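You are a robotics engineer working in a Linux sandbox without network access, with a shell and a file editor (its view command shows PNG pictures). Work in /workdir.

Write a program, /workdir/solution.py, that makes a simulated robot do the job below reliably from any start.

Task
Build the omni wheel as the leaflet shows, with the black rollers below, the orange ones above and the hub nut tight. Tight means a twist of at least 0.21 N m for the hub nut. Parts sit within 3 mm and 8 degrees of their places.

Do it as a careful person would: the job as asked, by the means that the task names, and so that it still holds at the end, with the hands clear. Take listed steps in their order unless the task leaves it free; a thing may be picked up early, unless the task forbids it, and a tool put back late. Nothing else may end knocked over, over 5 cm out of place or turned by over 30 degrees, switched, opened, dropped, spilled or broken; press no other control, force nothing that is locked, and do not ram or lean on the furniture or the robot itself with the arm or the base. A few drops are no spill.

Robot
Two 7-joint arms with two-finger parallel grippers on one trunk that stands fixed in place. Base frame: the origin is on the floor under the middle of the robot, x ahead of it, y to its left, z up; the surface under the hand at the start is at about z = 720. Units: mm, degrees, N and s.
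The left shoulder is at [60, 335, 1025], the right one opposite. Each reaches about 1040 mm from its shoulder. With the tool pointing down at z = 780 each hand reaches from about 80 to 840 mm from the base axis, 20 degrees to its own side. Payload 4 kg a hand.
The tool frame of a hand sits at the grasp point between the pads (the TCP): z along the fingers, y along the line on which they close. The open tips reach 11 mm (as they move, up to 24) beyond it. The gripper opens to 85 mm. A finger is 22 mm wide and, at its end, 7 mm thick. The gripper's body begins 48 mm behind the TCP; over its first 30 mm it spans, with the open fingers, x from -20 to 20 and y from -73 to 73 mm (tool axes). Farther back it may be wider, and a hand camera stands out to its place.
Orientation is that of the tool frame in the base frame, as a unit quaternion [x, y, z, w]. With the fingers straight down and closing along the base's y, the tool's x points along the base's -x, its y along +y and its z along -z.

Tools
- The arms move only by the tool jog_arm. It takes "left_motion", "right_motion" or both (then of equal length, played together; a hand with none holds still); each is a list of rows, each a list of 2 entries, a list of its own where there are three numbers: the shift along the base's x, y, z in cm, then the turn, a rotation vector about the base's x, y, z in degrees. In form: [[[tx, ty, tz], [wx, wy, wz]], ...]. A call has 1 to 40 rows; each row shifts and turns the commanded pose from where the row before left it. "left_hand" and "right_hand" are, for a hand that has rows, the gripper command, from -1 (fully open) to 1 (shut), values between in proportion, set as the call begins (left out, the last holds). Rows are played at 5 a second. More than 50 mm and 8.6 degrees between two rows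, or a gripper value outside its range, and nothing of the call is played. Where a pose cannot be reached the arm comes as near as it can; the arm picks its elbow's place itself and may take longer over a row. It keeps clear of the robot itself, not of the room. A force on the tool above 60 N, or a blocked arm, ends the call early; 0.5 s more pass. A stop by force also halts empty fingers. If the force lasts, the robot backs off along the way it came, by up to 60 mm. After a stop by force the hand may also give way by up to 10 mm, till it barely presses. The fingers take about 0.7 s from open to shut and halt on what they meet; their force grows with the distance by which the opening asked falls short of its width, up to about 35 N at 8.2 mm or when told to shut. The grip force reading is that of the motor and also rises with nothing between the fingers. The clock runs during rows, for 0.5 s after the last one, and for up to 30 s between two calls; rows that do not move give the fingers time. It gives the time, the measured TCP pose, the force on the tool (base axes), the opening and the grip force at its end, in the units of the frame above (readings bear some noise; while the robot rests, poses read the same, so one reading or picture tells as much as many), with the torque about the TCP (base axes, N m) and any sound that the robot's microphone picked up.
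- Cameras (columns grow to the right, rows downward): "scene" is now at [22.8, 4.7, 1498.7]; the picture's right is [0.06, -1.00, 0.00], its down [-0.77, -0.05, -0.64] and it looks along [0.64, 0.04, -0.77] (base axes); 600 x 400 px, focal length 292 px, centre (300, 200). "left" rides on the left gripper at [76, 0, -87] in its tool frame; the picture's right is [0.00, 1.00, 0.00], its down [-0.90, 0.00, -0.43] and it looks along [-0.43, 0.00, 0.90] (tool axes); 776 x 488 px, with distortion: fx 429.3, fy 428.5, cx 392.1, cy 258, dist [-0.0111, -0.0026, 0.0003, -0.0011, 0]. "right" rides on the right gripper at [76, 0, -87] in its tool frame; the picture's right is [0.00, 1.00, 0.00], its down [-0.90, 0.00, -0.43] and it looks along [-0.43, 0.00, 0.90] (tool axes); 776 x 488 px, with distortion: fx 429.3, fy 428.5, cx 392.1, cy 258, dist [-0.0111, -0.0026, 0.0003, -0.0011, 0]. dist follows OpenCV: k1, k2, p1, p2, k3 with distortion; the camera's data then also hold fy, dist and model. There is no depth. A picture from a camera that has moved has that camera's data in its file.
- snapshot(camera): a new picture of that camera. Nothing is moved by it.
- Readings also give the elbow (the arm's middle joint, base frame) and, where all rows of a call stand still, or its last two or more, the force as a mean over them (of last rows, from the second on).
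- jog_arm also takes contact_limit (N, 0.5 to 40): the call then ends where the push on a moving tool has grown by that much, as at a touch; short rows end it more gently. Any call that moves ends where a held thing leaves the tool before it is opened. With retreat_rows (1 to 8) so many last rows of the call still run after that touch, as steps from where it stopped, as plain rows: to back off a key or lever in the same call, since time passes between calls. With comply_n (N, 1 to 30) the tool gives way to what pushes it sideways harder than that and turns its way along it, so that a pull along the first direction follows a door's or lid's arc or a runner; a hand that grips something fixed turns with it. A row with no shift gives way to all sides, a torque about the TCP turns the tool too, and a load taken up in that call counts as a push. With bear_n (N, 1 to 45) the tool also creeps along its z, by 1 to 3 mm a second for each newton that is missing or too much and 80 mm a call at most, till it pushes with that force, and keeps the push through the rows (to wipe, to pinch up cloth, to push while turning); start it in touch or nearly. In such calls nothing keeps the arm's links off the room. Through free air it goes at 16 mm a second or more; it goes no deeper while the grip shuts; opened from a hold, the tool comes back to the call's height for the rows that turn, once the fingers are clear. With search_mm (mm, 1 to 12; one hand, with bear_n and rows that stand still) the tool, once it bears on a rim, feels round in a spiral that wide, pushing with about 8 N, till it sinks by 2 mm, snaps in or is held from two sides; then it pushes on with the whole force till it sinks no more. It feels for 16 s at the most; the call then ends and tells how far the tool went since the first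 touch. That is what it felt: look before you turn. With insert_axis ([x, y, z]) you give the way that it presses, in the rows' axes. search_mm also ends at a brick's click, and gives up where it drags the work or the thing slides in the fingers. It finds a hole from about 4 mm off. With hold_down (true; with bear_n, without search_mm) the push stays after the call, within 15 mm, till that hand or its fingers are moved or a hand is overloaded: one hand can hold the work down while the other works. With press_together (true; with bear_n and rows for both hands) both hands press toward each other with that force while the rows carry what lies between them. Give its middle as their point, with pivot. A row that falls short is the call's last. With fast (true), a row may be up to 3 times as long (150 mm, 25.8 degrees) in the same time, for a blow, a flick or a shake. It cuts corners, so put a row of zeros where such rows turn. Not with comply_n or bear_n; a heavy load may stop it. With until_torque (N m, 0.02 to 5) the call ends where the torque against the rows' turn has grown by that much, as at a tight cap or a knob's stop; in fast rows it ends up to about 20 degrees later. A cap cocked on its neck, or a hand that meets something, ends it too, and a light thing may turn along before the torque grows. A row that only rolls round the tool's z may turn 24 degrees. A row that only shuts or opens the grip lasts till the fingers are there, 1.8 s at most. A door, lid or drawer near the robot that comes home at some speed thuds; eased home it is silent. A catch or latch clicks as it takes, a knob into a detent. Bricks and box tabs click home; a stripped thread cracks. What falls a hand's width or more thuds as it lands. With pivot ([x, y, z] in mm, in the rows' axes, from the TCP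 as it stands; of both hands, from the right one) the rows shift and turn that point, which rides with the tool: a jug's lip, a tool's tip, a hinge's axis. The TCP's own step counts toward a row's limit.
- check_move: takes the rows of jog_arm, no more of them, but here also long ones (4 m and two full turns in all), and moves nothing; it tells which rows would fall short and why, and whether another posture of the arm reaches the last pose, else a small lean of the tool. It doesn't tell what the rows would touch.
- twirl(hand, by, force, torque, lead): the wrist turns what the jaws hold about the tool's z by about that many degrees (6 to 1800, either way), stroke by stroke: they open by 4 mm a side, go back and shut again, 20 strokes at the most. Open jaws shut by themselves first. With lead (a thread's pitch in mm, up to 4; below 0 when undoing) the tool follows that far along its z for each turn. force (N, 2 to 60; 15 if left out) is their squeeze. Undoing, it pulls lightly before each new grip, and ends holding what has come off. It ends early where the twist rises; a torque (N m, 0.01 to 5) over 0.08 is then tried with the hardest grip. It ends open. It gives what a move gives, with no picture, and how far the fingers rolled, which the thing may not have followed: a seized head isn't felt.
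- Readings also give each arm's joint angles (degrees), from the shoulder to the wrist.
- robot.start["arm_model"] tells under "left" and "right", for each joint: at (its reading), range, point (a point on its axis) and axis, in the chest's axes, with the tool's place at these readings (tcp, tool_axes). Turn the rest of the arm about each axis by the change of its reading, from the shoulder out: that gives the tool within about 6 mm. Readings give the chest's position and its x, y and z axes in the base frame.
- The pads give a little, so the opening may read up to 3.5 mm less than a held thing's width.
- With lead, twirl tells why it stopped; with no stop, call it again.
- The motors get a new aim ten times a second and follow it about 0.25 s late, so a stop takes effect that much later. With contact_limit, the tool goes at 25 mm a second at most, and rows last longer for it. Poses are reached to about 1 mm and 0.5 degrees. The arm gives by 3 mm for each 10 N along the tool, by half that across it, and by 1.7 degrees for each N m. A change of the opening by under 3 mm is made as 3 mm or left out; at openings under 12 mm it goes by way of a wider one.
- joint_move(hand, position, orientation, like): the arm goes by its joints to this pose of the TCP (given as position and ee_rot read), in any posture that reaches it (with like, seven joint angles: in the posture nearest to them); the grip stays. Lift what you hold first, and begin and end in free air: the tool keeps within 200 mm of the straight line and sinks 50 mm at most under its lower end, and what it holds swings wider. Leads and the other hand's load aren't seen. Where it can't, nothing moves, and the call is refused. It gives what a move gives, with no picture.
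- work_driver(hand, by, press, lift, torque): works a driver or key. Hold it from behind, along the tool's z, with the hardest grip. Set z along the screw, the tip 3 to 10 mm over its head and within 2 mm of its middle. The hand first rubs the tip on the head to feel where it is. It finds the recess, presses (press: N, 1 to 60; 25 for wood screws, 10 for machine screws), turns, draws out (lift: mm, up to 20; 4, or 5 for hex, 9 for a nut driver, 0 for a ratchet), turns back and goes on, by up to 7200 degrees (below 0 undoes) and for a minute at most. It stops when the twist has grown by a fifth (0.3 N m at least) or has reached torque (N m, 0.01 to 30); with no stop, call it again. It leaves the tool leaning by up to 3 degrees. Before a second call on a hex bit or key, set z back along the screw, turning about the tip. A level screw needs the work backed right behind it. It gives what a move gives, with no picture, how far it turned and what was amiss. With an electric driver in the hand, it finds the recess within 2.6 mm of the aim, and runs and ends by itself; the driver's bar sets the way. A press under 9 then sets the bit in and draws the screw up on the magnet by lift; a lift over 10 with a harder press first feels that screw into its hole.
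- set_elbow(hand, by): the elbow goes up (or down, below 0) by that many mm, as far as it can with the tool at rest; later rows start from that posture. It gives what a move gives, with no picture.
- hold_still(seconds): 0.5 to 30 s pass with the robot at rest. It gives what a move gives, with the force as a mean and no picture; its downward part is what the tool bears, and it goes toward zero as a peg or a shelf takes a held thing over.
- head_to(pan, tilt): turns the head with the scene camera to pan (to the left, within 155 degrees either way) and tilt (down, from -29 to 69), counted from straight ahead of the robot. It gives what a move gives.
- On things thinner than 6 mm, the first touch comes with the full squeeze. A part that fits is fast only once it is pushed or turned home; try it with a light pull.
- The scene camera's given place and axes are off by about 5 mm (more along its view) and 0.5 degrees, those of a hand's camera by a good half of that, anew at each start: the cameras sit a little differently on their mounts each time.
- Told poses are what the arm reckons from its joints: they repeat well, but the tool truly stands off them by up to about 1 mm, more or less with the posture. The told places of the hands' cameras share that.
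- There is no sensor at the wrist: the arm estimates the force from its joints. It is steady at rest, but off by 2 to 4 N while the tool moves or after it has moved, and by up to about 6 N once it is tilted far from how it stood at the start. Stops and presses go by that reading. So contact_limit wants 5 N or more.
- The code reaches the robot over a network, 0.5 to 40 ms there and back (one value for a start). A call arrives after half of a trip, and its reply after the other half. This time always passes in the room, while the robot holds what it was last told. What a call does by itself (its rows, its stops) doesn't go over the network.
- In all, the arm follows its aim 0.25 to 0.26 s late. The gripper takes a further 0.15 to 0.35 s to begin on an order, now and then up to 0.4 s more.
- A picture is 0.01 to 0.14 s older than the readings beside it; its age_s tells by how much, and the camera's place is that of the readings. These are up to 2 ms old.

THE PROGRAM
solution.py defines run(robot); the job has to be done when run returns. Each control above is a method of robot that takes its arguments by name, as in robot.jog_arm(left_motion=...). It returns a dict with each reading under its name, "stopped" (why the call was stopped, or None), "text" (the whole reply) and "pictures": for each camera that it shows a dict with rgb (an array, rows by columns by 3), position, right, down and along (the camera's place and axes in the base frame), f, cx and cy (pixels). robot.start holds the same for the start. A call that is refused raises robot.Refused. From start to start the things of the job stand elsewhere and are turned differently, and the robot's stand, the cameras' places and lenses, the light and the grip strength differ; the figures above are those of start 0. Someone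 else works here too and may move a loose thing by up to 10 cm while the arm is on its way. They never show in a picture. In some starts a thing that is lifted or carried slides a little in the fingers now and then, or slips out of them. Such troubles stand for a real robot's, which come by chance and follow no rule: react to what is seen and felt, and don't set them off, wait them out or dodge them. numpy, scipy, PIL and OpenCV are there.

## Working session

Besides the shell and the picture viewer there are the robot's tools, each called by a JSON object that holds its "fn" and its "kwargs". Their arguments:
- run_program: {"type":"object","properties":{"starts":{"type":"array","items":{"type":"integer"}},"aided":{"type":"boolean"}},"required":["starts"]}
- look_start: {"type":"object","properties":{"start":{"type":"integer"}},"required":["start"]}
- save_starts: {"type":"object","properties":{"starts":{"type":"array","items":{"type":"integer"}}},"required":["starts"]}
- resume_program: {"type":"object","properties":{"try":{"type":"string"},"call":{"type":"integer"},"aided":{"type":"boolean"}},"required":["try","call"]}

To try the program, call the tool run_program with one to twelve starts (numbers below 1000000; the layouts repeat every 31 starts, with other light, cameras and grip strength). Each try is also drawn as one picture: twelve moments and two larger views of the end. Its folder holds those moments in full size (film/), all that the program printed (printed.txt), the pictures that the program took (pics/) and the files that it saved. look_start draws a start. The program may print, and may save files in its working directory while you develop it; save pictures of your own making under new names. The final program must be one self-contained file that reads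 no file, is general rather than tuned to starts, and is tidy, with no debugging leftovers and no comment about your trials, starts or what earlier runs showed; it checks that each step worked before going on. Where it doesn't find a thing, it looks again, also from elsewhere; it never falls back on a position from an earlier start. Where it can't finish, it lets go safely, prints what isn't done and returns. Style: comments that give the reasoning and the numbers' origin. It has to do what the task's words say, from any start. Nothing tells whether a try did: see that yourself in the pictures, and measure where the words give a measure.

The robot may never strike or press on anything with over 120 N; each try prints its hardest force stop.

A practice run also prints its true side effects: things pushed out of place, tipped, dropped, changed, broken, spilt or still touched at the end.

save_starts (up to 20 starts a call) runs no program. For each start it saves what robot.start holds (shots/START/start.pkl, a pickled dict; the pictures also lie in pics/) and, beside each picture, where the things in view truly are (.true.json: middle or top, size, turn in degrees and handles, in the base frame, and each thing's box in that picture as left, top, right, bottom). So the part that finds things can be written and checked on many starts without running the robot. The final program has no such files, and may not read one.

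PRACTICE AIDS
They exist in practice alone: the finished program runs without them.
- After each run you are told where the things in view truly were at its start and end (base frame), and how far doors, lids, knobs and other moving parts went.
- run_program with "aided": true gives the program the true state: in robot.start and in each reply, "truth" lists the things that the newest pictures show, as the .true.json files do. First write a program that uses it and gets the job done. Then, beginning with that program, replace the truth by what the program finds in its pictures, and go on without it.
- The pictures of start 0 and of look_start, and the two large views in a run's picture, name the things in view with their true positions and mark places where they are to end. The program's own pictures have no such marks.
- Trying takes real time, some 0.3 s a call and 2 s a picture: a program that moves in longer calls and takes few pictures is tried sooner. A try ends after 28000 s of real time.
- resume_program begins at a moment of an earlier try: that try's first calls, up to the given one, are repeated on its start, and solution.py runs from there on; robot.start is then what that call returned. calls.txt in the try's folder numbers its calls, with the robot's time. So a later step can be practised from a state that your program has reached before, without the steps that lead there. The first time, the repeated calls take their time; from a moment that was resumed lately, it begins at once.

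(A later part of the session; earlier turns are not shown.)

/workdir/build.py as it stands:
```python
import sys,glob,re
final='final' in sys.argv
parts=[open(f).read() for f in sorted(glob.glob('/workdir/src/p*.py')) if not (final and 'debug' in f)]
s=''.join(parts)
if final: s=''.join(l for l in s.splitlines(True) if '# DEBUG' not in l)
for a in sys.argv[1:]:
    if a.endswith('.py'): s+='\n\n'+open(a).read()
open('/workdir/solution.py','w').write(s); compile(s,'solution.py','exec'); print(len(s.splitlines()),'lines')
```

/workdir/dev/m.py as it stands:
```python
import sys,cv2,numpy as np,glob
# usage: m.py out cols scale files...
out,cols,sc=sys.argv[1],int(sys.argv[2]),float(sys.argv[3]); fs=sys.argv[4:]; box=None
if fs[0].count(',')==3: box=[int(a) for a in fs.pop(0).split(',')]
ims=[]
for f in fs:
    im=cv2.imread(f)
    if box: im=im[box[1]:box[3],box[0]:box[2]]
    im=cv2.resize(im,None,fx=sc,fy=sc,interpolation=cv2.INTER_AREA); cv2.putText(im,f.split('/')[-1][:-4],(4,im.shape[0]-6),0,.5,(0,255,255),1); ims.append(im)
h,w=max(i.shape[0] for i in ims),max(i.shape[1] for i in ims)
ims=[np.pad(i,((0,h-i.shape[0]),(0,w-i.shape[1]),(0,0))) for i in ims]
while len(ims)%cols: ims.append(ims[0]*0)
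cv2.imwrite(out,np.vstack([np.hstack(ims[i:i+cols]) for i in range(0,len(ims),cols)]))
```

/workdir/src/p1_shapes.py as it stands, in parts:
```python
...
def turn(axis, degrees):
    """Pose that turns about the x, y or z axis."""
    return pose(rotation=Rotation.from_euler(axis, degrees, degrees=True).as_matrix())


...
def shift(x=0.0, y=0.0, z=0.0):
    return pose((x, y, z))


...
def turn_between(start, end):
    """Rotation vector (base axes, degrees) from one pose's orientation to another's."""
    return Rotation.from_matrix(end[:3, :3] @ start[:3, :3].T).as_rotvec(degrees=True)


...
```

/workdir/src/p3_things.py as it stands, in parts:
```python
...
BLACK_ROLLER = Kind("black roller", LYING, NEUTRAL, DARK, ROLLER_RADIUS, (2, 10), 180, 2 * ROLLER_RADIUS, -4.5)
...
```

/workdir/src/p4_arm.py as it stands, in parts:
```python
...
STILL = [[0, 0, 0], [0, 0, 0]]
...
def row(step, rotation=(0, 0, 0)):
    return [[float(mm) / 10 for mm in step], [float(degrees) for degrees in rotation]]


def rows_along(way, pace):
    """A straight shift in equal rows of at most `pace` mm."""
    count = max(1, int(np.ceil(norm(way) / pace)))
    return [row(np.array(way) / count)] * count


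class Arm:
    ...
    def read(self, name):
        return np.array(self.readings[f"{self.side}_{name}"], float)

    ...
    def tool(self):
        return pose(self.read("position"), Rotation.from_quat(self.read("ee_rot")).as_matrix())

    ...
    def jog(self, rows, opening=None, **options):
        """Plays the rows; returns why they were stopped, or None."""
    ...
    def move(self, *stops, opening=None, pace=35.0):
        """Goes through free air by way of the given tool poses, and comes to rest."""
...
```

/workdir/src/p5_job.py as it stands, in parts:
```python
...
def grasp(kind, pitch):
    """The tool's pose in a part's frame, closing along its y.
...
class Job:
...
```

```bash
cd /workdir/runs/009_start0 && sed -n 22,44p printed.txt | cut -c1-150; cut -c1-260 trace.txt | sed -e 's/M \[[^]]*\]//' | awk '(NR>=10 && NR<=46) || NR>=106'; ls; python3 ../../dev/m.py ../../pics/m.png 3 0.8 400,400,1150,976 v00[4-9]*.jpg
```

```text
[8] black roller [564.28 235.01 749.62  -0.     0.    -0.11] 0.89
[8] middle plate [746.45 169.42 739.54   0.07  -0.02  -0.15] 0.85
[8] plan 210 right 0.02 [636.84 114.57 749.55] 180
[10] seen black roller [636.53 115.13 749.93  -0.    -0.03   0.65] 0.69
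[13] gripped 0.25 18.7 [ 0.14  0.07  0.03 -0.18  0.1   0.35]
[15] held [-0.32 -0.05  0.32 -0.    1.07  0.29] 0.69
[15] wheel [641.81  -9.92 739.93  -0.03   0.15   0.05] 0.79
[21] lined up [ 0.32 -0.11 -0.08] [-0.17 -0.77  0.6 ]
[22] lowered 9.0 [-0.07 -0.77  8.  ] [-0.5 -0.8  2.2]
[25] seated [-0.66 -0.75  3.47 -0.    2.36  0.45] 0.48
[25] plan 330 right 0.05 [564.93 114.45 749.54] 180
[27] seen black roller [564.44 115.08 749.79  -0.    -0.     1.26] 0.73
[35] gripped 0.49 18.7 [ 0.09 -0.36 -1.    0.17 -0.01 -0.24]
[37] held [-0.38  0.02 -0.58 -0.    1.07  0.06] 0.81
[37] wheel [641.46  -9.86 739.82  -0.    -0.09   0.08] 0.73
[43] lined up [0.23 0.17 0.14] [ 0.23 -0.49 -0.18]
[44] lowered -0.48 [ 0.23  0.11 -1.48] [-1.6  0.4  0.8]
[47] seated [ 0.5  -0.65  2.4  -0.   -1.89 -2.06] 0.75
[47] plan 90 right 0.27 [565.1  173.62 749.65] 180
[49] seen black roller [564.6  174.87 750.24   0.    -0.02   1.  ] 0.71
[52] gripped 0.24 17.9 [ 0.02  0.16 -0.28  0.04  0.25  0.06]
[54] held [-0.18 -0.13 -0.25  0.    0.76 -0.26] 0.76
[54] wheel [641.59  -9.95 740.11   0.06   0.03  -0.03] 0.72
10 r snapshot  {'camera': 'right'} t None [630.7 114.8 798.8] F [ 0.2 -0.8  2.3]  o 28.9 J [ 51  57   6  72  35  34 -75] model [603 -61  44 -88] E [ 288  -61 1254] 
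11 r jog_arm 8 {} t 35.4 [630.8 114.9 788.2] F [-0.6 -1.1  1.4]  o 28.9 J [ 51  58   6  72  35  33 -75] model [603 -62  43 -90] E [ 290  -57 1248] 
12 r jog_arm 8 {'contact_limit': 7} t 37.5 [631.4 114.6 770. ] F [ 0.5 -2.8  2.1]  o 28.9 J [ 51  60   7  72  36  31 -76] model [603 -64  42 -92] E [ 292  -50 1237] 
13 r jog_arm 1 {'right_hand': 0.9929411764705882} t 38.6 [631.  115.  769.8] F [ 0.  -1.9  2.6]  o 18.7 J [ 52  60   8  72  36  31 -77] model [602 -64  42 -92] E [ 290  -48 1236] 
14 r jog_arm 32 {} t 45.6 [608.1 -37.3 789.3] F [-0.8 -0.7  2.1]  o 18.7 J [-13  76 -65  67  33  59  89] model [612  23  57 123] E [ 456 -429 1129] 
15 r snapshot  {'camera': 'right'} t None [608.1 -37.3 789.3] F [-0.8 -0.7  2.1]  o 18.7 J [-13  76 -65  67  33  59  89] model [612  23  57 123] E [ 456 -429 1129] 
16 r jog_arm 5 {} t 47.4 [607.2 -36.  783.6] F [-1.2 -1.   0.8]  o 18.7 J [-13  76 -64  68  34  58  88] model [608  23  55 123] E [ 455 -428 1131] 
17 r jog_arm 5 {} t 49.0 [607.4 -36.1 784.1] F [-1.5 -0.6  0.7]  o 18.7 J [-12  76 -64  68  34  58  88] model [608  22  55 122] E [ 455 -426 1133] 
18 r jog_arm 5 {} t 50.5 [607.1 -36.9 784. ] F [-2.7 -0.1  3. ]  o 18.7 J [-13  76 -64  68  33  58  88] model [610  22  55 122] E [ 456 -427 1130] 
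19 r jog_arm 5 {} t 52.0 [607.8 -35.8 783.9] F [-1.7  0.   0.5]  o 18.7 J [-12  76 -64  68  34  58  88] model [609  22  55 122] E [ 455 -426 1132] 
20 r jog_arm 5 {} t 53.5 [607.8 -35.9 782.9] F [-1.5 -0.3  0.1]  o 18.7 J [-12  76 -64  68  34  58  88] model [609  22  55 122] E [ 456 -426 1132] 
21 r jog_arm 5 {} t 55.1 [607.2 -37.1 784.3] F [-0.4 -1.1  0.7]  o 18.7 J [-13  76 -64  68  33  57  88] model [607  23  55 123] E [ 455 -429 1132] 
22 r jog_arm 10 {'contact_limit': 7} t 57.0 [607.3 -37.1 781.7] F [-0.5 -0.8  2.2]  o 18.7 J [-13  76 -64  68  33  57  88] model [607  23  55 123] E [ 455 -429 1130] stopped in row 7 (right hand): the force on the tool changed by as much a
23 r jog_arm 1 {'right_hand': 0.43529411764705883} t 58.1 [607.3 -37.  781.7] F [-0.6 -0.7  1.3]  o 23.9 J [-13  76 -64  68  33  57  88] model [607  23  55 123] E [ 455 -429 1130] 
24 r jog_arm 6 {} t 59.9 [607.6 -37.  826.9] F [-1.6 -0.9  1.3]  o 23.9 J [-13  72 -66  67  31  61  88] model [610  22  58 120] E [ 447 -428 1157] 
25 r snapshot  {'camera': 'right'} t None [607.6 -37.  826.9] F [-1.6 -0.9  1.3]  o 23.9 J [-13  72 -66  67  31  61  88] model [610  22  58 120] E [ 447 -428 1157] 
26 r jog_arm 28 {'right_hand': 0.3294117647058824} t 66.1 [558.5 114.7 798.9] F [-0.2 -1.2  0.9]  o 28.1 J [ 62  53  15  84  32  28 -80] model [ 556  -68   44 -102] E [ 224  -38 1279] 
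27 r snapshot  {'camera': 'right'} t None [558.5 114.7 798.9] F [-0.2 -1.2  0.9]  o 28.1 J [ 62  53  15  84  32  28 -80] model [ 556  -68   44 -102] E [ 224  -38 1279] 
28 r jog_arm 8 {} t 68.5 [559.1 115.1 787. ] F [ 0.1 -0.5  2.2]  o 28.1 J [ 62  54  15  84  32  27 -81] model [ 557  -69   44 -103] E [ 226  -32 1271] 
29 r jog_arm 5 {} t 70.0 [558.4 115.2 788.3] F [ 0.3 -0.1  1.2]  o 28.1 J [ 62  54  16  84  32  26 -80] model [ 555  -69   43 -103] E [ 225  -34 1274] 
30 r jog_arm 5 {} t 71.5 [559.3 115.1 787.8] F [-0.7 -0.9  0.9]  o 28.1 J [ 60  53  13  84  34  27 -82] model [ 556  -69   43 -103] E [ 232  -38 1274] 
31 r jog_arm 5 {} t 73.1 [558.1 115.2 787.3] F [ 0.3 -0.6  2.5]  o 28.1 J [ 61  54  14  84  34  27 -82] model [ 557  -68   43 -103] E [ 231  -36 1273] 
32 r jog_arm 5 {} t 74.6 [559.3 114.5 787.4] F [ 0.1 -0.1  2.6]  o 28.1 J [ 61  54  14  85  35  26 -83] model [ 554  -70   43 -104] E [ 228  -35 1274] 
33 r jog_arm 5 {} t 76.1 [558.8 115.2 787.6] F [-0.9 -0.2  1.4]  o 28.1 J [ 61  53  14  84  35  26 -82] model [ 555  -69   43 -103] E [ 230  -37 1274] 
34 r jog_arm 8 {'contact_limit': 7} t 78.3 [558.5 115.8 770.1] F [-0.1 -1.5  2.6]  o 28.1 J [ 62  55  15  84  35  25 -83] model [ 555  -71   42 -106] E [ 230  -28 1263] 
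35 r jog_arm 1 {'right_hand': 0.9929411764705882} t 79.4 [558.3 115.3 770.5] F [-0.1 -0.7  2.9]  o 18.7 J [ 62  55  15  84  35  25 -83] model [ 554  -71   42 -106] E [ 230  -28 1263] 
36 r jog_arm 21 {} t 84.1 [676.1 -35.8 789.5] F [-0.4  0.3  1.2]  o 18.7 J [-11  68 -51  75  29  34  28] model [583  27  34  66] E [ 440 -411 1187] 
37 r snapshot  {'camera': 'right'} t None [676.1 -35.8 789.5] F [-0.4  0.3  1.2]  o 18.7 J [-11  68 -51  75  29  34  28] model [583  27  34  66] E [ 440 -411 1187] 
38 r jog_arm 5 {} t 86.0 [676.5 -36.1 784.7] F [-0.5  0.4  1.4]  o 18.7 J [-10  68 -51  74  29  34  28] model [585  26  34  66] E [ 441 -409 1184] 
39 r jog_arm 5 {} t 87.5 [676.1 -36.8 784.1] F [-0.7 -0.7  0.3]  o 18.7 J [-10  69 -52  74  31  35  26] model [586  25  34  64] E [ 442 -409 1183] 
40 r jog_arm 5 {} t 89.0 [676.2 -35.9 784.6] F [-0.3 -0.6  1. ]  o 18.7 J [-10  69 -52  74  31  36  27] model [587  25  35  65] E [ 443 -409 1182] 
41 r jog_arm 5 {} t 90.6 [675.6 -36.7 784.6] F [-0.1  0.3  0. ]  o 18.7 J [-11  69 -52  74  30  35  27] model [585  26  34  65] E [ 442 -411 1182] 
42 r jog_arm 5 {} t 92.1 [676.2 -36.1 785. ] F [-1.2 -0.2  1.1]  o 18.7 J [-10  69 -52  74  30  36  27] model [588  24  35  64] E [ 442 -408 1182] 
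43 r jog_arm 5 {} t 93.6 [676.3 -36.8 784.3] F [-0.4  0.   1.3]  o 18.7 J [-11  69 -52  74  30  36  27] model [587  26  35  65] E [ 443 -411 1180] 
44 r jog_arm 10 {'contact_limit': 7} t 96.2 [676.3 -36.2 773. ] F [-1.6  0.4  0.8]  o 18.7 J [-11  70 -52  74  31  35  28] model [587  26  34  66] E [ 445 -410 1174] 
45 r jog_arm 1 {'right_hand': 0.43529411764705883} t 97.6 [676.2 -36.2 773.1] F [-1.7  0.6  0.5]  o 24.4 J [-11  70 -51  75  31  34  28] model [585  27  33  67] E [ 445 -411 1175] 
46 r jog_arm 6 {} t 99.3 [676.6 -36.7 818.5] F [-0.4 -0.3  1.3]  o 24.4 J [-11  66 -53  74  29  38  27] model [587  24  37  63] E [ 433 -412 1202] 
106 l jog_arm 20 {'left_hand': 0.3294117647058824} t 207.4 [631.8 174.  799.9] F [0.8 1.2 0.7]  o 28.9 J [ 34  43  20 110  16  -3 -40] model [435 101  26 113] E [ 302  170 1330] 
107 l snapshot  {'camera': 'left'} t None [631.8 174.  799.9] F [0.8 1.2 0.7]  o 28.9 J [ 34  43  20 110  16  -3 -40] model [435 101  26 113] E [ 302  170 1330] 
108 l jog_arm 8 {} t 209.7 [631.2 174.9 787.5] F [1.2 1.8 0.3]  o 28.9 J [ 33  45  19 111  17  -5 -38] model [431 108  25 118] E [ 312  173 1323] 
109 l jog_arm 8 {'contact_limit': 7} t 211.9 [631.2 175.2 769.6] F [0.8 1.  1. ]  o 28.9 J [ 33  47  19 111  16  -8 -38] model [431 113  25 123] E [ 322  165 1310] 
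110 l jog_arm 1 {'left_hand': 0.9929411764705882} t 213.0 [631.1 175.2 769.7] F [0.9 1.  1.3]  o 18.5 J [ 33  47  19 111  16  -8 -38] model [431 113  25 123] E [ 322  165 1310] 
111 l jog_arm 31 {} t 216.5 [618.1  88.  861.3] F [-0.6  2.  -1.3]  o 0.0 J [ -7  49 -42  85  25  41  31] model [544   1  38 -49] E [ 371  376 1305] stopped in row 16 (left hand): the held thing left the tool; the commanded pose is now the
calls.txt
film
film.png
pics
printed.txt
solution.py
trace.txt
v001_notice.jpg
v001_notice.pkl
v002_notice.jpg
v002_notice.pkl
v003_wheel.jpg
v003_wheel.pkl
v004_pick.jpg
v004_pick.pkl
v005_hover.jpg
v005_hover.pkl
v006_seated.jpg
v006_seated.pkl
v007_pick.jpg
v007_pick.pkl
v008_hover.jpg
v008_hover.pkl
v009_seated.jpg
v009_seated.pkl
v010_pick.jpg
v010_pick.pkl
v011_hover.jpg
v011_hover.pkl
v012_seated.jpg
v012_seated.pkl
v013_pick.jpg
v013_pick.pkl
v014_hover.jpg
v014_hover.pkl
v015_seated.jpg
v015_seated.pkl
v016_pick.jpg
v016_pick.pkl
v017_hover.jpg
v017_hover.pkl
v018_seated.jpg
v018_seated.pkl
v019_pick.jpg
v019_pick.pkl
```

View /workdir/pics/m.png

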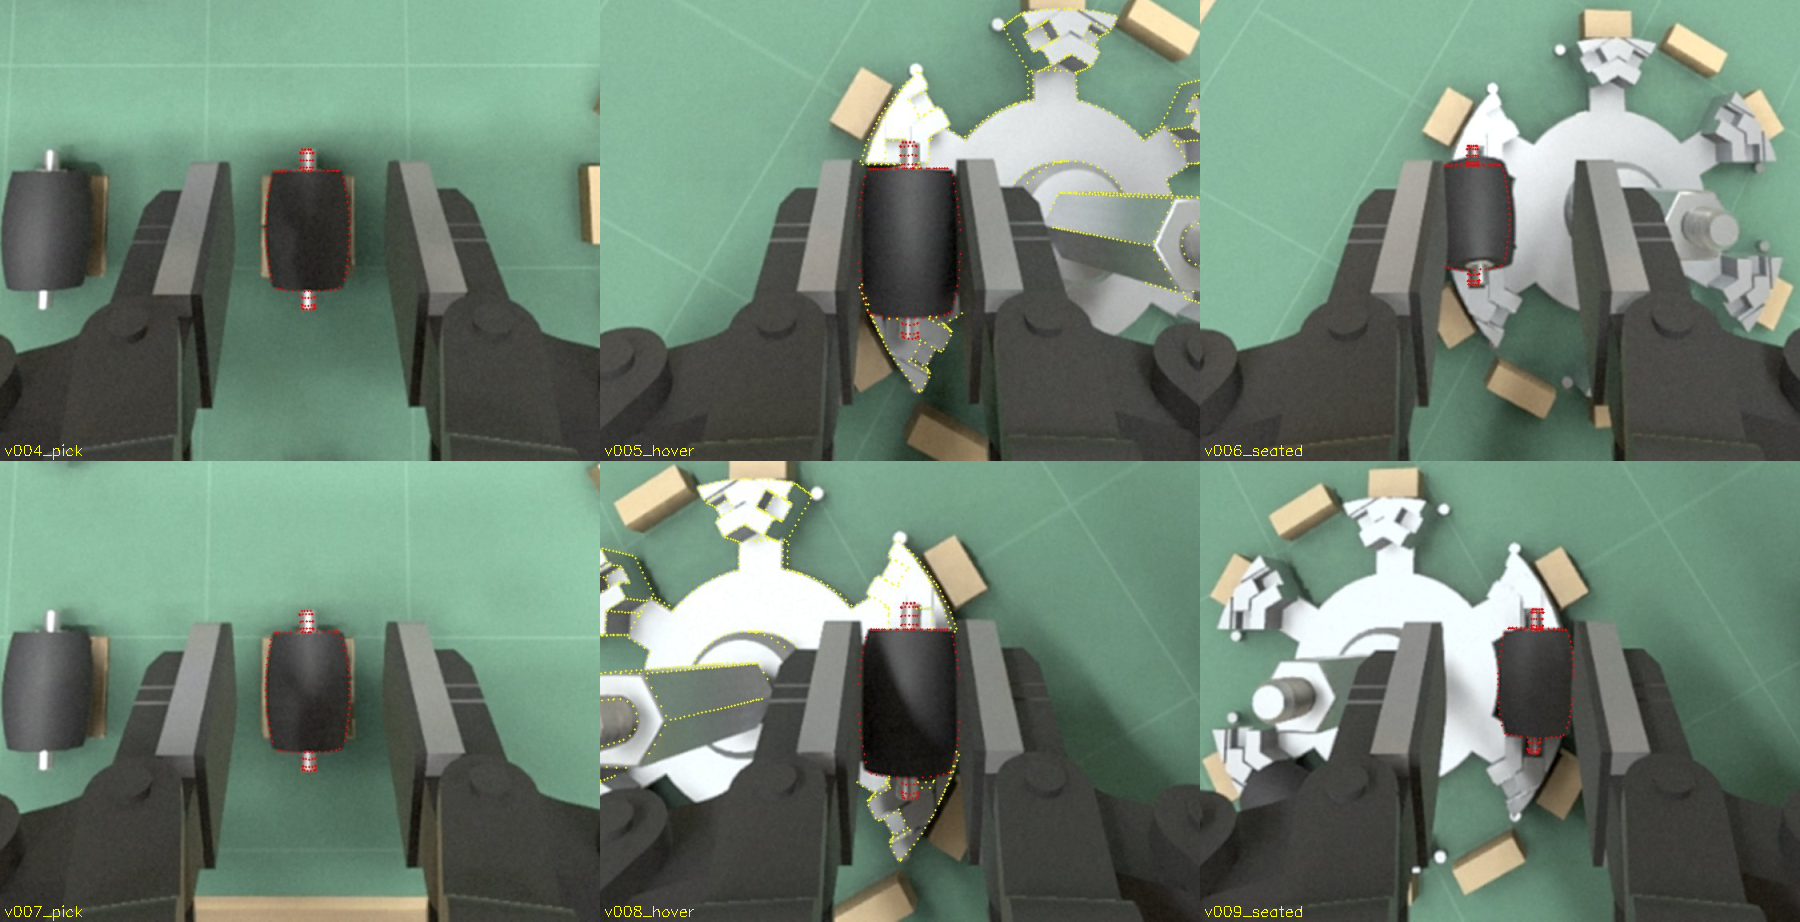

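```bash
cd /workdir && cat > dev/x1.py <<'E'
def run(robot):
    job = Job(robot); arm = job.arms[1]
    base = shift(607, -30, 830) @ turn("z", -60) @ grasp(BLACK_ROLLER, 33)
    arm.move(base)
    p0 = arm.tool[:3, 3].copy(); cmd = np.zeros(3)
    def do(rows, tag):
        nonlocal cmd
        cmd = cmd + np.array([r[0] for r in rows]).sum(0) * 10
        arm.jog(rows); print(tag, "cmd", cmd, "err", arm.tool[:3, 3] - p0 - cmd, turn_between(base, arm.tool), arm.read("joint angles"))
    for i in range(4): do([row([0, 0, 6])] + rows_along([0, 0, -6], 2) + [STILL], "A")
    for i in range(3): do([STILL] * 5, "wait")
    for i in range(6): do([row([0, .2, 6])] + rows_along([0, 0, -6], 2) + [STILL], "C")
    for i in range(6): do([row([4, 4.2, 6]), STILL, row([-4, -4, -6]), STILL], "B")
    for i in range(6): do([row([-4, 3.8, 6]), STILL] + rows_along([4, -4, -6], 2) + [STILL], "B slow")
    for i in range(12): do([row([0, 0, -.5]), STILL], "D")
    for i in range(12): do([row([0, .25, 0]), STILL], "E")
    for i in range(8): do([row([0, -.25, 0]), STILL], "E-")
    for i in range(8): do([row([0, 0, -2]), STILL], "F")
    for i in range(6): do([row([0, .2, 20]), STILL, row([0, 0, -20]), STILL], "G")
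E
python3 build.py dev/x1.py
```

```text
1130 lines
```

{"fn": "run_program", "kwargs": {"starts": [0]}}

```text
start 0: the program ran to its end; ended at 90 s after 72 calls; force stops 0; side effects: none; picture: runs/010_start0/film.png
truly, at the start (base frame, mm): black roller middle [565.0, 115.0, 750.0], turned -90.0 degrees; black roller middle [565.0, 175.0, 750.0], turned -90.0 degrees; black roller middle [565.0, 235.0, 750.0], turned -90.0 degrees; black roller middle [637.0, 115.0, 750.0], turned -90.0 degrees; black roller middle [637.0, 175.0, 750.0], turned -90.0 degrees; black roller middle [637.0, 235.0, 750.0], turned -90.0 degrees; orange roller middle [565.0, -135.0, 750.0], turned -90.0 degrees; orange roller middle [565.0, -195.0, 750.0], turned -90.0 degrees; orange roller middle [565.0, -255.0, 750.0], turned -90.0 degrees; orange roller middle [637.0, -135.0, 750.0], turned -90.0 degrees; orange roller middle [637.0, -195.0, 750.0], turned -90.0 degrees; orange roller middle [637.0, -255.0, 750.0], turned -90.0 degrees; middle plate middle [747.0, 170.0, 752.0], turned -90.0 degrees; cover plate middle [747.0, -190.0, 748.0], turned -90.0 degrees; thrust collar middle [762.0, 38.0, 744.0], turned -90.0 degrees; hub nut middle [762.0, -58.0, 747.0], turned -90.0 degrees
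truly, at the end (base frame, mm): black roller middle [565.0, 115.0, 750.0], turned -90.0 degrees; black roller middle [565.0, 175.0, 750.0], turned -90.0 degrees; black roller middle [565.0, 235.0, 750.0], turned -90.0 degrees; black roller middle [637.0, 115.0, 750.0], turned -90.0 degrees; black roller middle [637.0, 175.0, 750.0], turned -90.0 degrees; black roller middle [637.0, 235.0, 750.0], turned -90.0 degrees; orange roller middle [565.0, -135.0, 750.0], turned -90.0 degrees; orange roller middle [565.0, -195.0, 750.0], turned -90.0 degrees; orange roller middle [565.0, -255.0, 750.0], turned -90.0 degrees; orange roller middle [637.0, -135.0, 750.0], turned -90.0 degrees; orange roller middle [637.0, -195.0, 750.0], turned -90.0 degrees; orange roller middle [637.0, -255.0, 750.0], turned -90.0 degrees; middle plate middle [747.0, 170.0, 752.0], turned -90.0 degrees; cover plate middle [747.0, -190.0, 748.0], turned -90.0 degrees; thrust collar middle [762.0, 38.0, 744.0], turned -90.0 degrees; spindle plate middle [642.0, -10.0, 777.0], turned -90.0 degrees
7  0.01  0.02] [ -1.8  67.4 -44.6  52.7   8.4  73.9  96.1]
E- cmd [ 0.    3.95 -6.  ] err [ 0.2  -0.95  0.3 ] [-0.27  0.01  0.02] [ -1.8  67.4 -44.6  52.7   8.4  73.9  96.1]
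E- cmd [ 0.   3.7 -6. ] err [ 0.2 -0.7  0.3] [-0.27  0.01  0.02] [ -1.8  67.4 -44.6  52.7   8.4  73.9  96.1]
E- cmd [ 0.    3.45 -6.  ] err [ 0.1  -0.45  0.3 ] [-0.27  0.01  0.02] [ -1.8  67.4 -44.6  52.7   8.4  73.9  96.1]
E- cmd [ 0.   3.2 -6. ] err [ 0.2 -0.2  0.3] [-0.27  0.01  0.02] [ -1.8  67.4 -44.6  52.7   8.4  73.9  96.1]
E- cmd [ 0.    2.95 -6.  ] err [ 0.3  -0.65  0.1 ] [-0.27  0.01  0.02] [ -1.9  67.4 -44.6  52.7   8.4  73.9  96.1]
E- cmd [ 0.   2.7 -6. ] err [ 0.3 -0.4  0. ] [-0.27  0.01  0.02] [ -1.9  67.4 -44.6  52.7   8.4  74.   96.1]
E- cmd [ 0.    2.45 -6.  ] err [ 0.3  -0.15  0.  ] [-0.27  0.01  0.02] [ -1.9  67.4 -44.6  52.7   8.4  74.   96.1]
E- cmd [ 0.   2.2 -6. ] err [0.3 0.1 0. ] [-0.27  0.01  0.02] [ -1.9  67.4 -44.6  52.7   8.4  74.   96.1]
F cmd [ 0.   2.2 -8. ] err [ 0.1  0.2 -0.1] [-0.27  0.01  0.02] [ -1.9  67.6 -44.6  52.8   8.4  73.8  96.2]
F cmd [  0.    2.2 -10. ] err [ 0.2  0.1 -0.2] [-0.27  0.01  0.02] [ -1.9  67.7 -44.6  52.9   8.5  73.6  96.3]
F cmd [  0.    2.2 -12. ] err [ 0.2  0.1 -0.1] [-0.24 -0.01  0.11] [ -1.9  67.8 -44.5  53.    8.5  73.4  96.4]
F cmd [  0.    2.2 -14. ] err [-0.   0.  -0.3] [-0.24 -0.01  0.11] [ -1.9  68.  -44.5  53.1   8.6  73.2  96.4]
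F cmd [  0.    2.2 -16. ] err [-0.1  0.  -0.2] [-0.19  0.09  0.13] [ -1.9  68.1 -44.5  53.2   8.6  73.   96.5]
F cmd [  0.    2.2 -18. ] err [-0.1  0.  -0.3] [-0.24 -0.01  0.11] [ -1.9  68.3 -44.4  53.3   8.6  72.7  96.6]
F cmd [  0.    2.2 -20. ] err [-0.   0.2 -0.2] [-0.24 -0.01  0.11] [ -1.9  68.4 -44.4  53.3   8.7  72.6  96.6]
F cmd [  0.    2.2 -22. ] err [-0.3  0.1 -0.4] [-0.24 -0.01  0.11] [ -1.9  68.6 -44.3  53.4   8.7  72.4  96.7]
G cmd [  0.    2.4 -22. ] err [ 0.1 -0.2 -0.2] [-0.24 -0.01  0.11] [ -1.9  68.6 -44.2  53.3   8.6  72.4  96.8]
G cmd [  0.    2.6 -22. ] err [ 0.1 -0.2  0.5] [-0.24 -0.01  0.11] [ -1.9  68.5 -44.2  53.4   8.5  72.4  96.8]
G cmd [  0.    2.8 -22. ] err [ 0.3 -0.3  0.3] [-0.19  0.09  0.13] [ -1.8  68.5 -44.1  53.2   8.4  72.5  96.9]
G cmd [  0.   3. -22.] err [ 0.1 -0.6 -0.2] [-0.27  0.01  0.02] [ -2.2  68.9 -45.6  53.3  10.   72.5  96.1]
G cmd [  0.    3.2 -22. ] err [-0.  -0.5 -0.5] [-0.24 -0.01  0.11] [ -2.2  68.9 -45.5  53.3   9.9  72.5  96.1]
G cmd [  0.    3.4 -22. ] err [ 0.1 -0.4  0. ] [-0.24 -0.01  0.11] [ -2.1  68.9 -45.4  53.3   9.8  72.5  96.1]
```

```bash
cd /workdir && head -50 $(ls -d runs/* | tail -1)/printed.txt | cut -c1-130
```

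```text
A cmd [ 0.  0. -0.] err [ 0.3  0.2 -0.4] [-0.24 -0.01  0.11] [ -2.2  67.2 -45.4  52.6   8.9  74.6  95.8]
A cmd [ 0.  0. -0.] err [ 0.7  0.3 -0.1] [-0.24 -0.01  0.11] [ -2.2  67.2 -45.4  52.4   8.9  74.7  95.8]
A cmd [ 0.  0. -0.] err [ 0.2 -0.6 -0.1] [-0.24 -0.01  0.11] [ -2.3  67.1 -45.4  52.7   8.9  74.6  95.8]
A cmd [ 0.  0. -0.] err [ 0.5 -0.3 -0.4] [-0.24 -0.01  0.11] [ -2.2  67.1 -45.3  52.5   8.8  74.6  95.9]
wait cmd [ 0.  0. -0.] err [ 0.6 -0.3 -0.3] [-0.24 -0.01  0.11] [ -2.2  67.1 -45.3  52.5   8.8  74.6  95.9]
wait cmd [ 0.  0. -0.] err [ 0.6 -0.3 -0.3] [-0.24 -0.01  0.11] [ -2.2  67.1 -45.3  52.5   8.8  74.6  95.9]
wait cmd [ 0.  0. -0.] err [ 0.6 -0.3 -0.3] [-0.24 -0.01  0.11] [ -2.2  67.1 -45.3  52.5   8.8  74.6  95.9]
C cmd [ 0.   0.2 -0. ] err [ 0.6  0.2 -0.1] [-0.24 -0.01  0.11] [ -2.1  67.1 -45.3  52.5   8.8  74.6  95.8]
C cmd [ 0.   0.4 -0. ] err [ 0.7 -0.   0.1] [-0.24 -0.01  0.11] [ -2.1  67.1 -45.3  52.4   8.8  74.7  95.8]
C cmd [ 0.   0.6 -0. ] err [ 0.  -0.2 -0.1] [-0.24 -0.01  0.11] [ -2.2  67.1 -45.2  52.6   8.7  74.5  95.8]
C cmd [ 0.   0.8 -0. ] err [ 0.3 -0.4 -0.2] [-0.24 -0.01  0.11] [ -2.1  67.1 -45.2  52.6   8.7  74.6  95.8]
C cmd [ 0.  1. -0.] err [ 0.4 -0.5 -0.1] [-0.24 -0.01  0.11] [ -2.1  67.1 -45.2  52.5   8.7  74.6  95.8]
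C cmd [ 0.   1.2 -0. ] err [0.5 0.2 0. ] [-0.24 -0.01  0.11] [ -2.   67.1 -45.1  52.4   8.7  74.6  95.8]
B cmd [ 0.   1.4 -0. ] err [ 0.4 -0.  -0.1] [-0.09  0.03  0.1 ] [ -2.   67.1 -45.1  52.5   8.6  74.6  95.8]
B cmd [ 0.   1.6 -0. ] err [0.5 0.3 0.1] [-0.24 -0.01  0.11] [ -2.   67.1 -45.1  52.4   8.6  74.6  95.8]
B cmd [ 0.   1.8 -0. ] err [ 0.  -0.2 -0.1] [-0.24 -0.01  0.11] [ -2.   67.  -45.1  52.6   8.6  74.5  95.8]
B cmd [ 0.  2. -0.] err [0.3 0.2 0. ] [-0.24 -0.01  0.11] [ -1.9  67.1 -45.   52.4   8.5  74.6  95.8]
B cmd [ 0.   2.2 -0. ] err [ 0.4 -0.3  0. ] [-0.24 -0.01  0.11] [ -1.9  67.1 -45.   52.4   8.5  74.6  95.9]
B cmd [ 0.   2.4 -0. ] err [ 0.5 -0.5  0.1] [-0.09  0.03  0.1 ] [ -1.9  67.1 -45.   52.3   8.5  74.6  95.9]
B slow cmd [ 0.   2.2 -0. ] err [0.5 0.  0.1] [-0.27  0.01  0.02] [ -1.9  67.1 -44.9  52.3   8.5  74.6  95.9]
B slow cmd [ 0.  2. -0.] err [-0.   0.  -0.4] [-0.27  0.01  0.02] [ -1.9  67.  -44.9  52.5   8.4  74.5  95.9]
B slow cmd [ 0.   1.8 -0. ] err [ 0.5 -0.5 -0.3] [-0.27  0.01  0.02] [ -2.   67.1 -44.9  52.4   8.4  74.6  96. ]
B slow cmd [ 0.   1.6 -0. ] err [-0.1 -0.4  0.1] [-0.27  0.01  0.02] [ -2.   66.9 -44.8  52.6   8.4  74.5  95.9]
B slow cmd [ 0.   1.4 -0. ] err [ 0.4 -0.7 -0.1] [-0.27  0.01  0.02] [ -2.   67.  -44.8  52.5   8.3  74.5  96. ]
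B slow cmd [ 0.   1.2 -0. ] err [ 0.2  0.  -0.3] [-0.27  0.01  0.02] [ -1.9  67.  -44.8  52.5   8.3  74.5  96. ]
D cmd [ 0.   1.2 -0.5] err [0.2 0.  0.4] [-0.27  0.01  0.02] [ -1.9  67.  -44.8  52.5   8.3  74.5  96. ]
D cmd [ 0.   1.2 -1. ] err [ 0.2  0.1 -0.3] [-0.27  0.01  0.02] [ -2.   67.  -44.8  52.6   8.3  74.4  96. ]
D cmd [ 0.   1.2 -1.5] err [0.2 0.1 0.3] [-0.27  0.01  0.02] [ -2.   67.  -44.8  52.6   8.3  74.4  96. ]
D cmd [ 0.   1.2 -2. ] err [ 0.1 -0.1 -0.1] [-0.27  0.01  0.02] [ -2.   67.1 -44.7  52.6   8.3  74.3  96.1]
D cmd [ 0.   1.2 -2.5] err [ 0.1 -0.1  0.5] [-0.27  0.01  0.02] [ -2.   67.1 -44.7  52.6   8.3  74.3  96.1]
D cmd [ 0.   1.2 -3. ] err [ 0.2  0.  -0.1] [-0.27  0.01  0.02] [ -2.   67.2 -44.7  52.7   8.4  74.2  96.1]
D cmd [ 0.   1.2 -3.5] err [0.3 0.  0.5] [-0.27  0.01  0.02] [ -2.   67.2 -44.7  52.7   8.4  74.2  96.1]
D cmd [ 0.   1.2 -4. ] err [0.3 0.1 0. ] [-0.27  0.01  0.02] [ -2.   67.2 -44.7  52.7   8.4  74.1  96.1]
D cmd [ 0.   1.2 -4.5] err [0.3 0.1 0.6] [-0.27  0.01  0.02] [ -2.   67.2 -44.7  52.7   8.4  74.1  96.1]
D cmd [ 0.   1.2 -5. ] err [-0.  0.  0.] [-0.27  0.01  0.02] [ -2.   67.3 -44.7  52.8   8.4  74.   96.2]
D cmd [ 0.   1.2 -5.5] err [0.1 0.  0.6] [-0.27  0.01  0.02] [ -2.   67.3 -44.7  52.8   8.4  74.   96.2]
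D cmd [ 0.   1.2 -6. ] err [ 0.3  0.2 -0.1] [-0.27  0.01  0.02] [ -2.   67.4 -44.7  52.8   8.4  74.   96.2]
E cmd [ 0.    1.45 -6.  ] err [ 0.4  -0.05  0.  ] [-0.27  0.01  0.02] [ -2.   67.4 -44.7  52.8   8.4  74.   96.2]
E cmd [ 0.   1.7 -6. ] err [ 0.4 -0.3  0. ] [-0.27  0.01  0.02] [ -2.   67.4 -44.7  52.8   8.4  74.   96.2]
E cmd [ 0.    1.95 -6.  ] err [ 0.4  -0.55  0.  ] [-0.27  0.01  0.02] [ -2.   67.4 -44.7  52.8   8.4  74.   96.2]
E cmd [ 0.   2.2 -6. ] err [0.2 0.4 0.2] [-0.27  0.01  0.02] [ -1.9  67.4 -44.7  52.7   8.4  73.9  96.1]
E cmd [ 0.    2.45 -6.  ] err [0.2  0.05 0.2 ] [-0.27  0.01  0.02] [ -1.9  67.4 -44.7  52.7   8.4  73.9  96.1]
E cmd [ 0.   2.7 -6. ] err [ 0.2 -0.2  0.2] [-0.27  0.01  0.02] [ -1.9  67.4 -44.7  52.7   8.4  73.9  96.1]
E cmd [ 0.    2.95 -6.  ] err [ 0.2  -0.45  0.2 ] [-0.27  0.01  0.02] [ -1.9  67.4 -44.7  52.7   8.4  73.9  96.1]
E cmd [ 0.   3.2 -6. ] err [ 0.2 -0.7  0.2] [-0.27  0.01  0.02] [ -1.9  67.4 -44.7  52.7   8.4  73.9  96.1]
E cmd [ 0.    3.45 -6.  ] err [ 0.1  -0.35  0.4 ] [-0.27  0.01  0.02] [ -1.7  67.4 -44.6  52.7   8.4  73.9  96.1]
E cmd [ 0.   3.7 -6. ] err [ 0.1 -0.7  0.3] [-0.27  0.01  0.02] [ -1.8  67.4 -44.6  52.7   8.4  73.9  96.1]
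E cmd [ 0.    3.95 -6.  ] err [ 0.2  -0.95  0.3 ] [-0.27  0.01  0.02] [ -1.8  67.4 -44.6  52.7   8.4  73.9  96.1]
E cmd [ 0.   4.2 -6. ] err [ 0.1 -1.2  0.3] [-0.27  0.01  0.02] [ -1.8  67.4 -44.6  52.7   8.4  73.9  96.1]
E- cmd [ 0.    3.95 -6.  ] err [ 0.2  -0.95  0.3 ] [-0.27  0.01  0.02] [ -1.8  67.4 -44.6  52.7   8.4  73.9  96.1]
```

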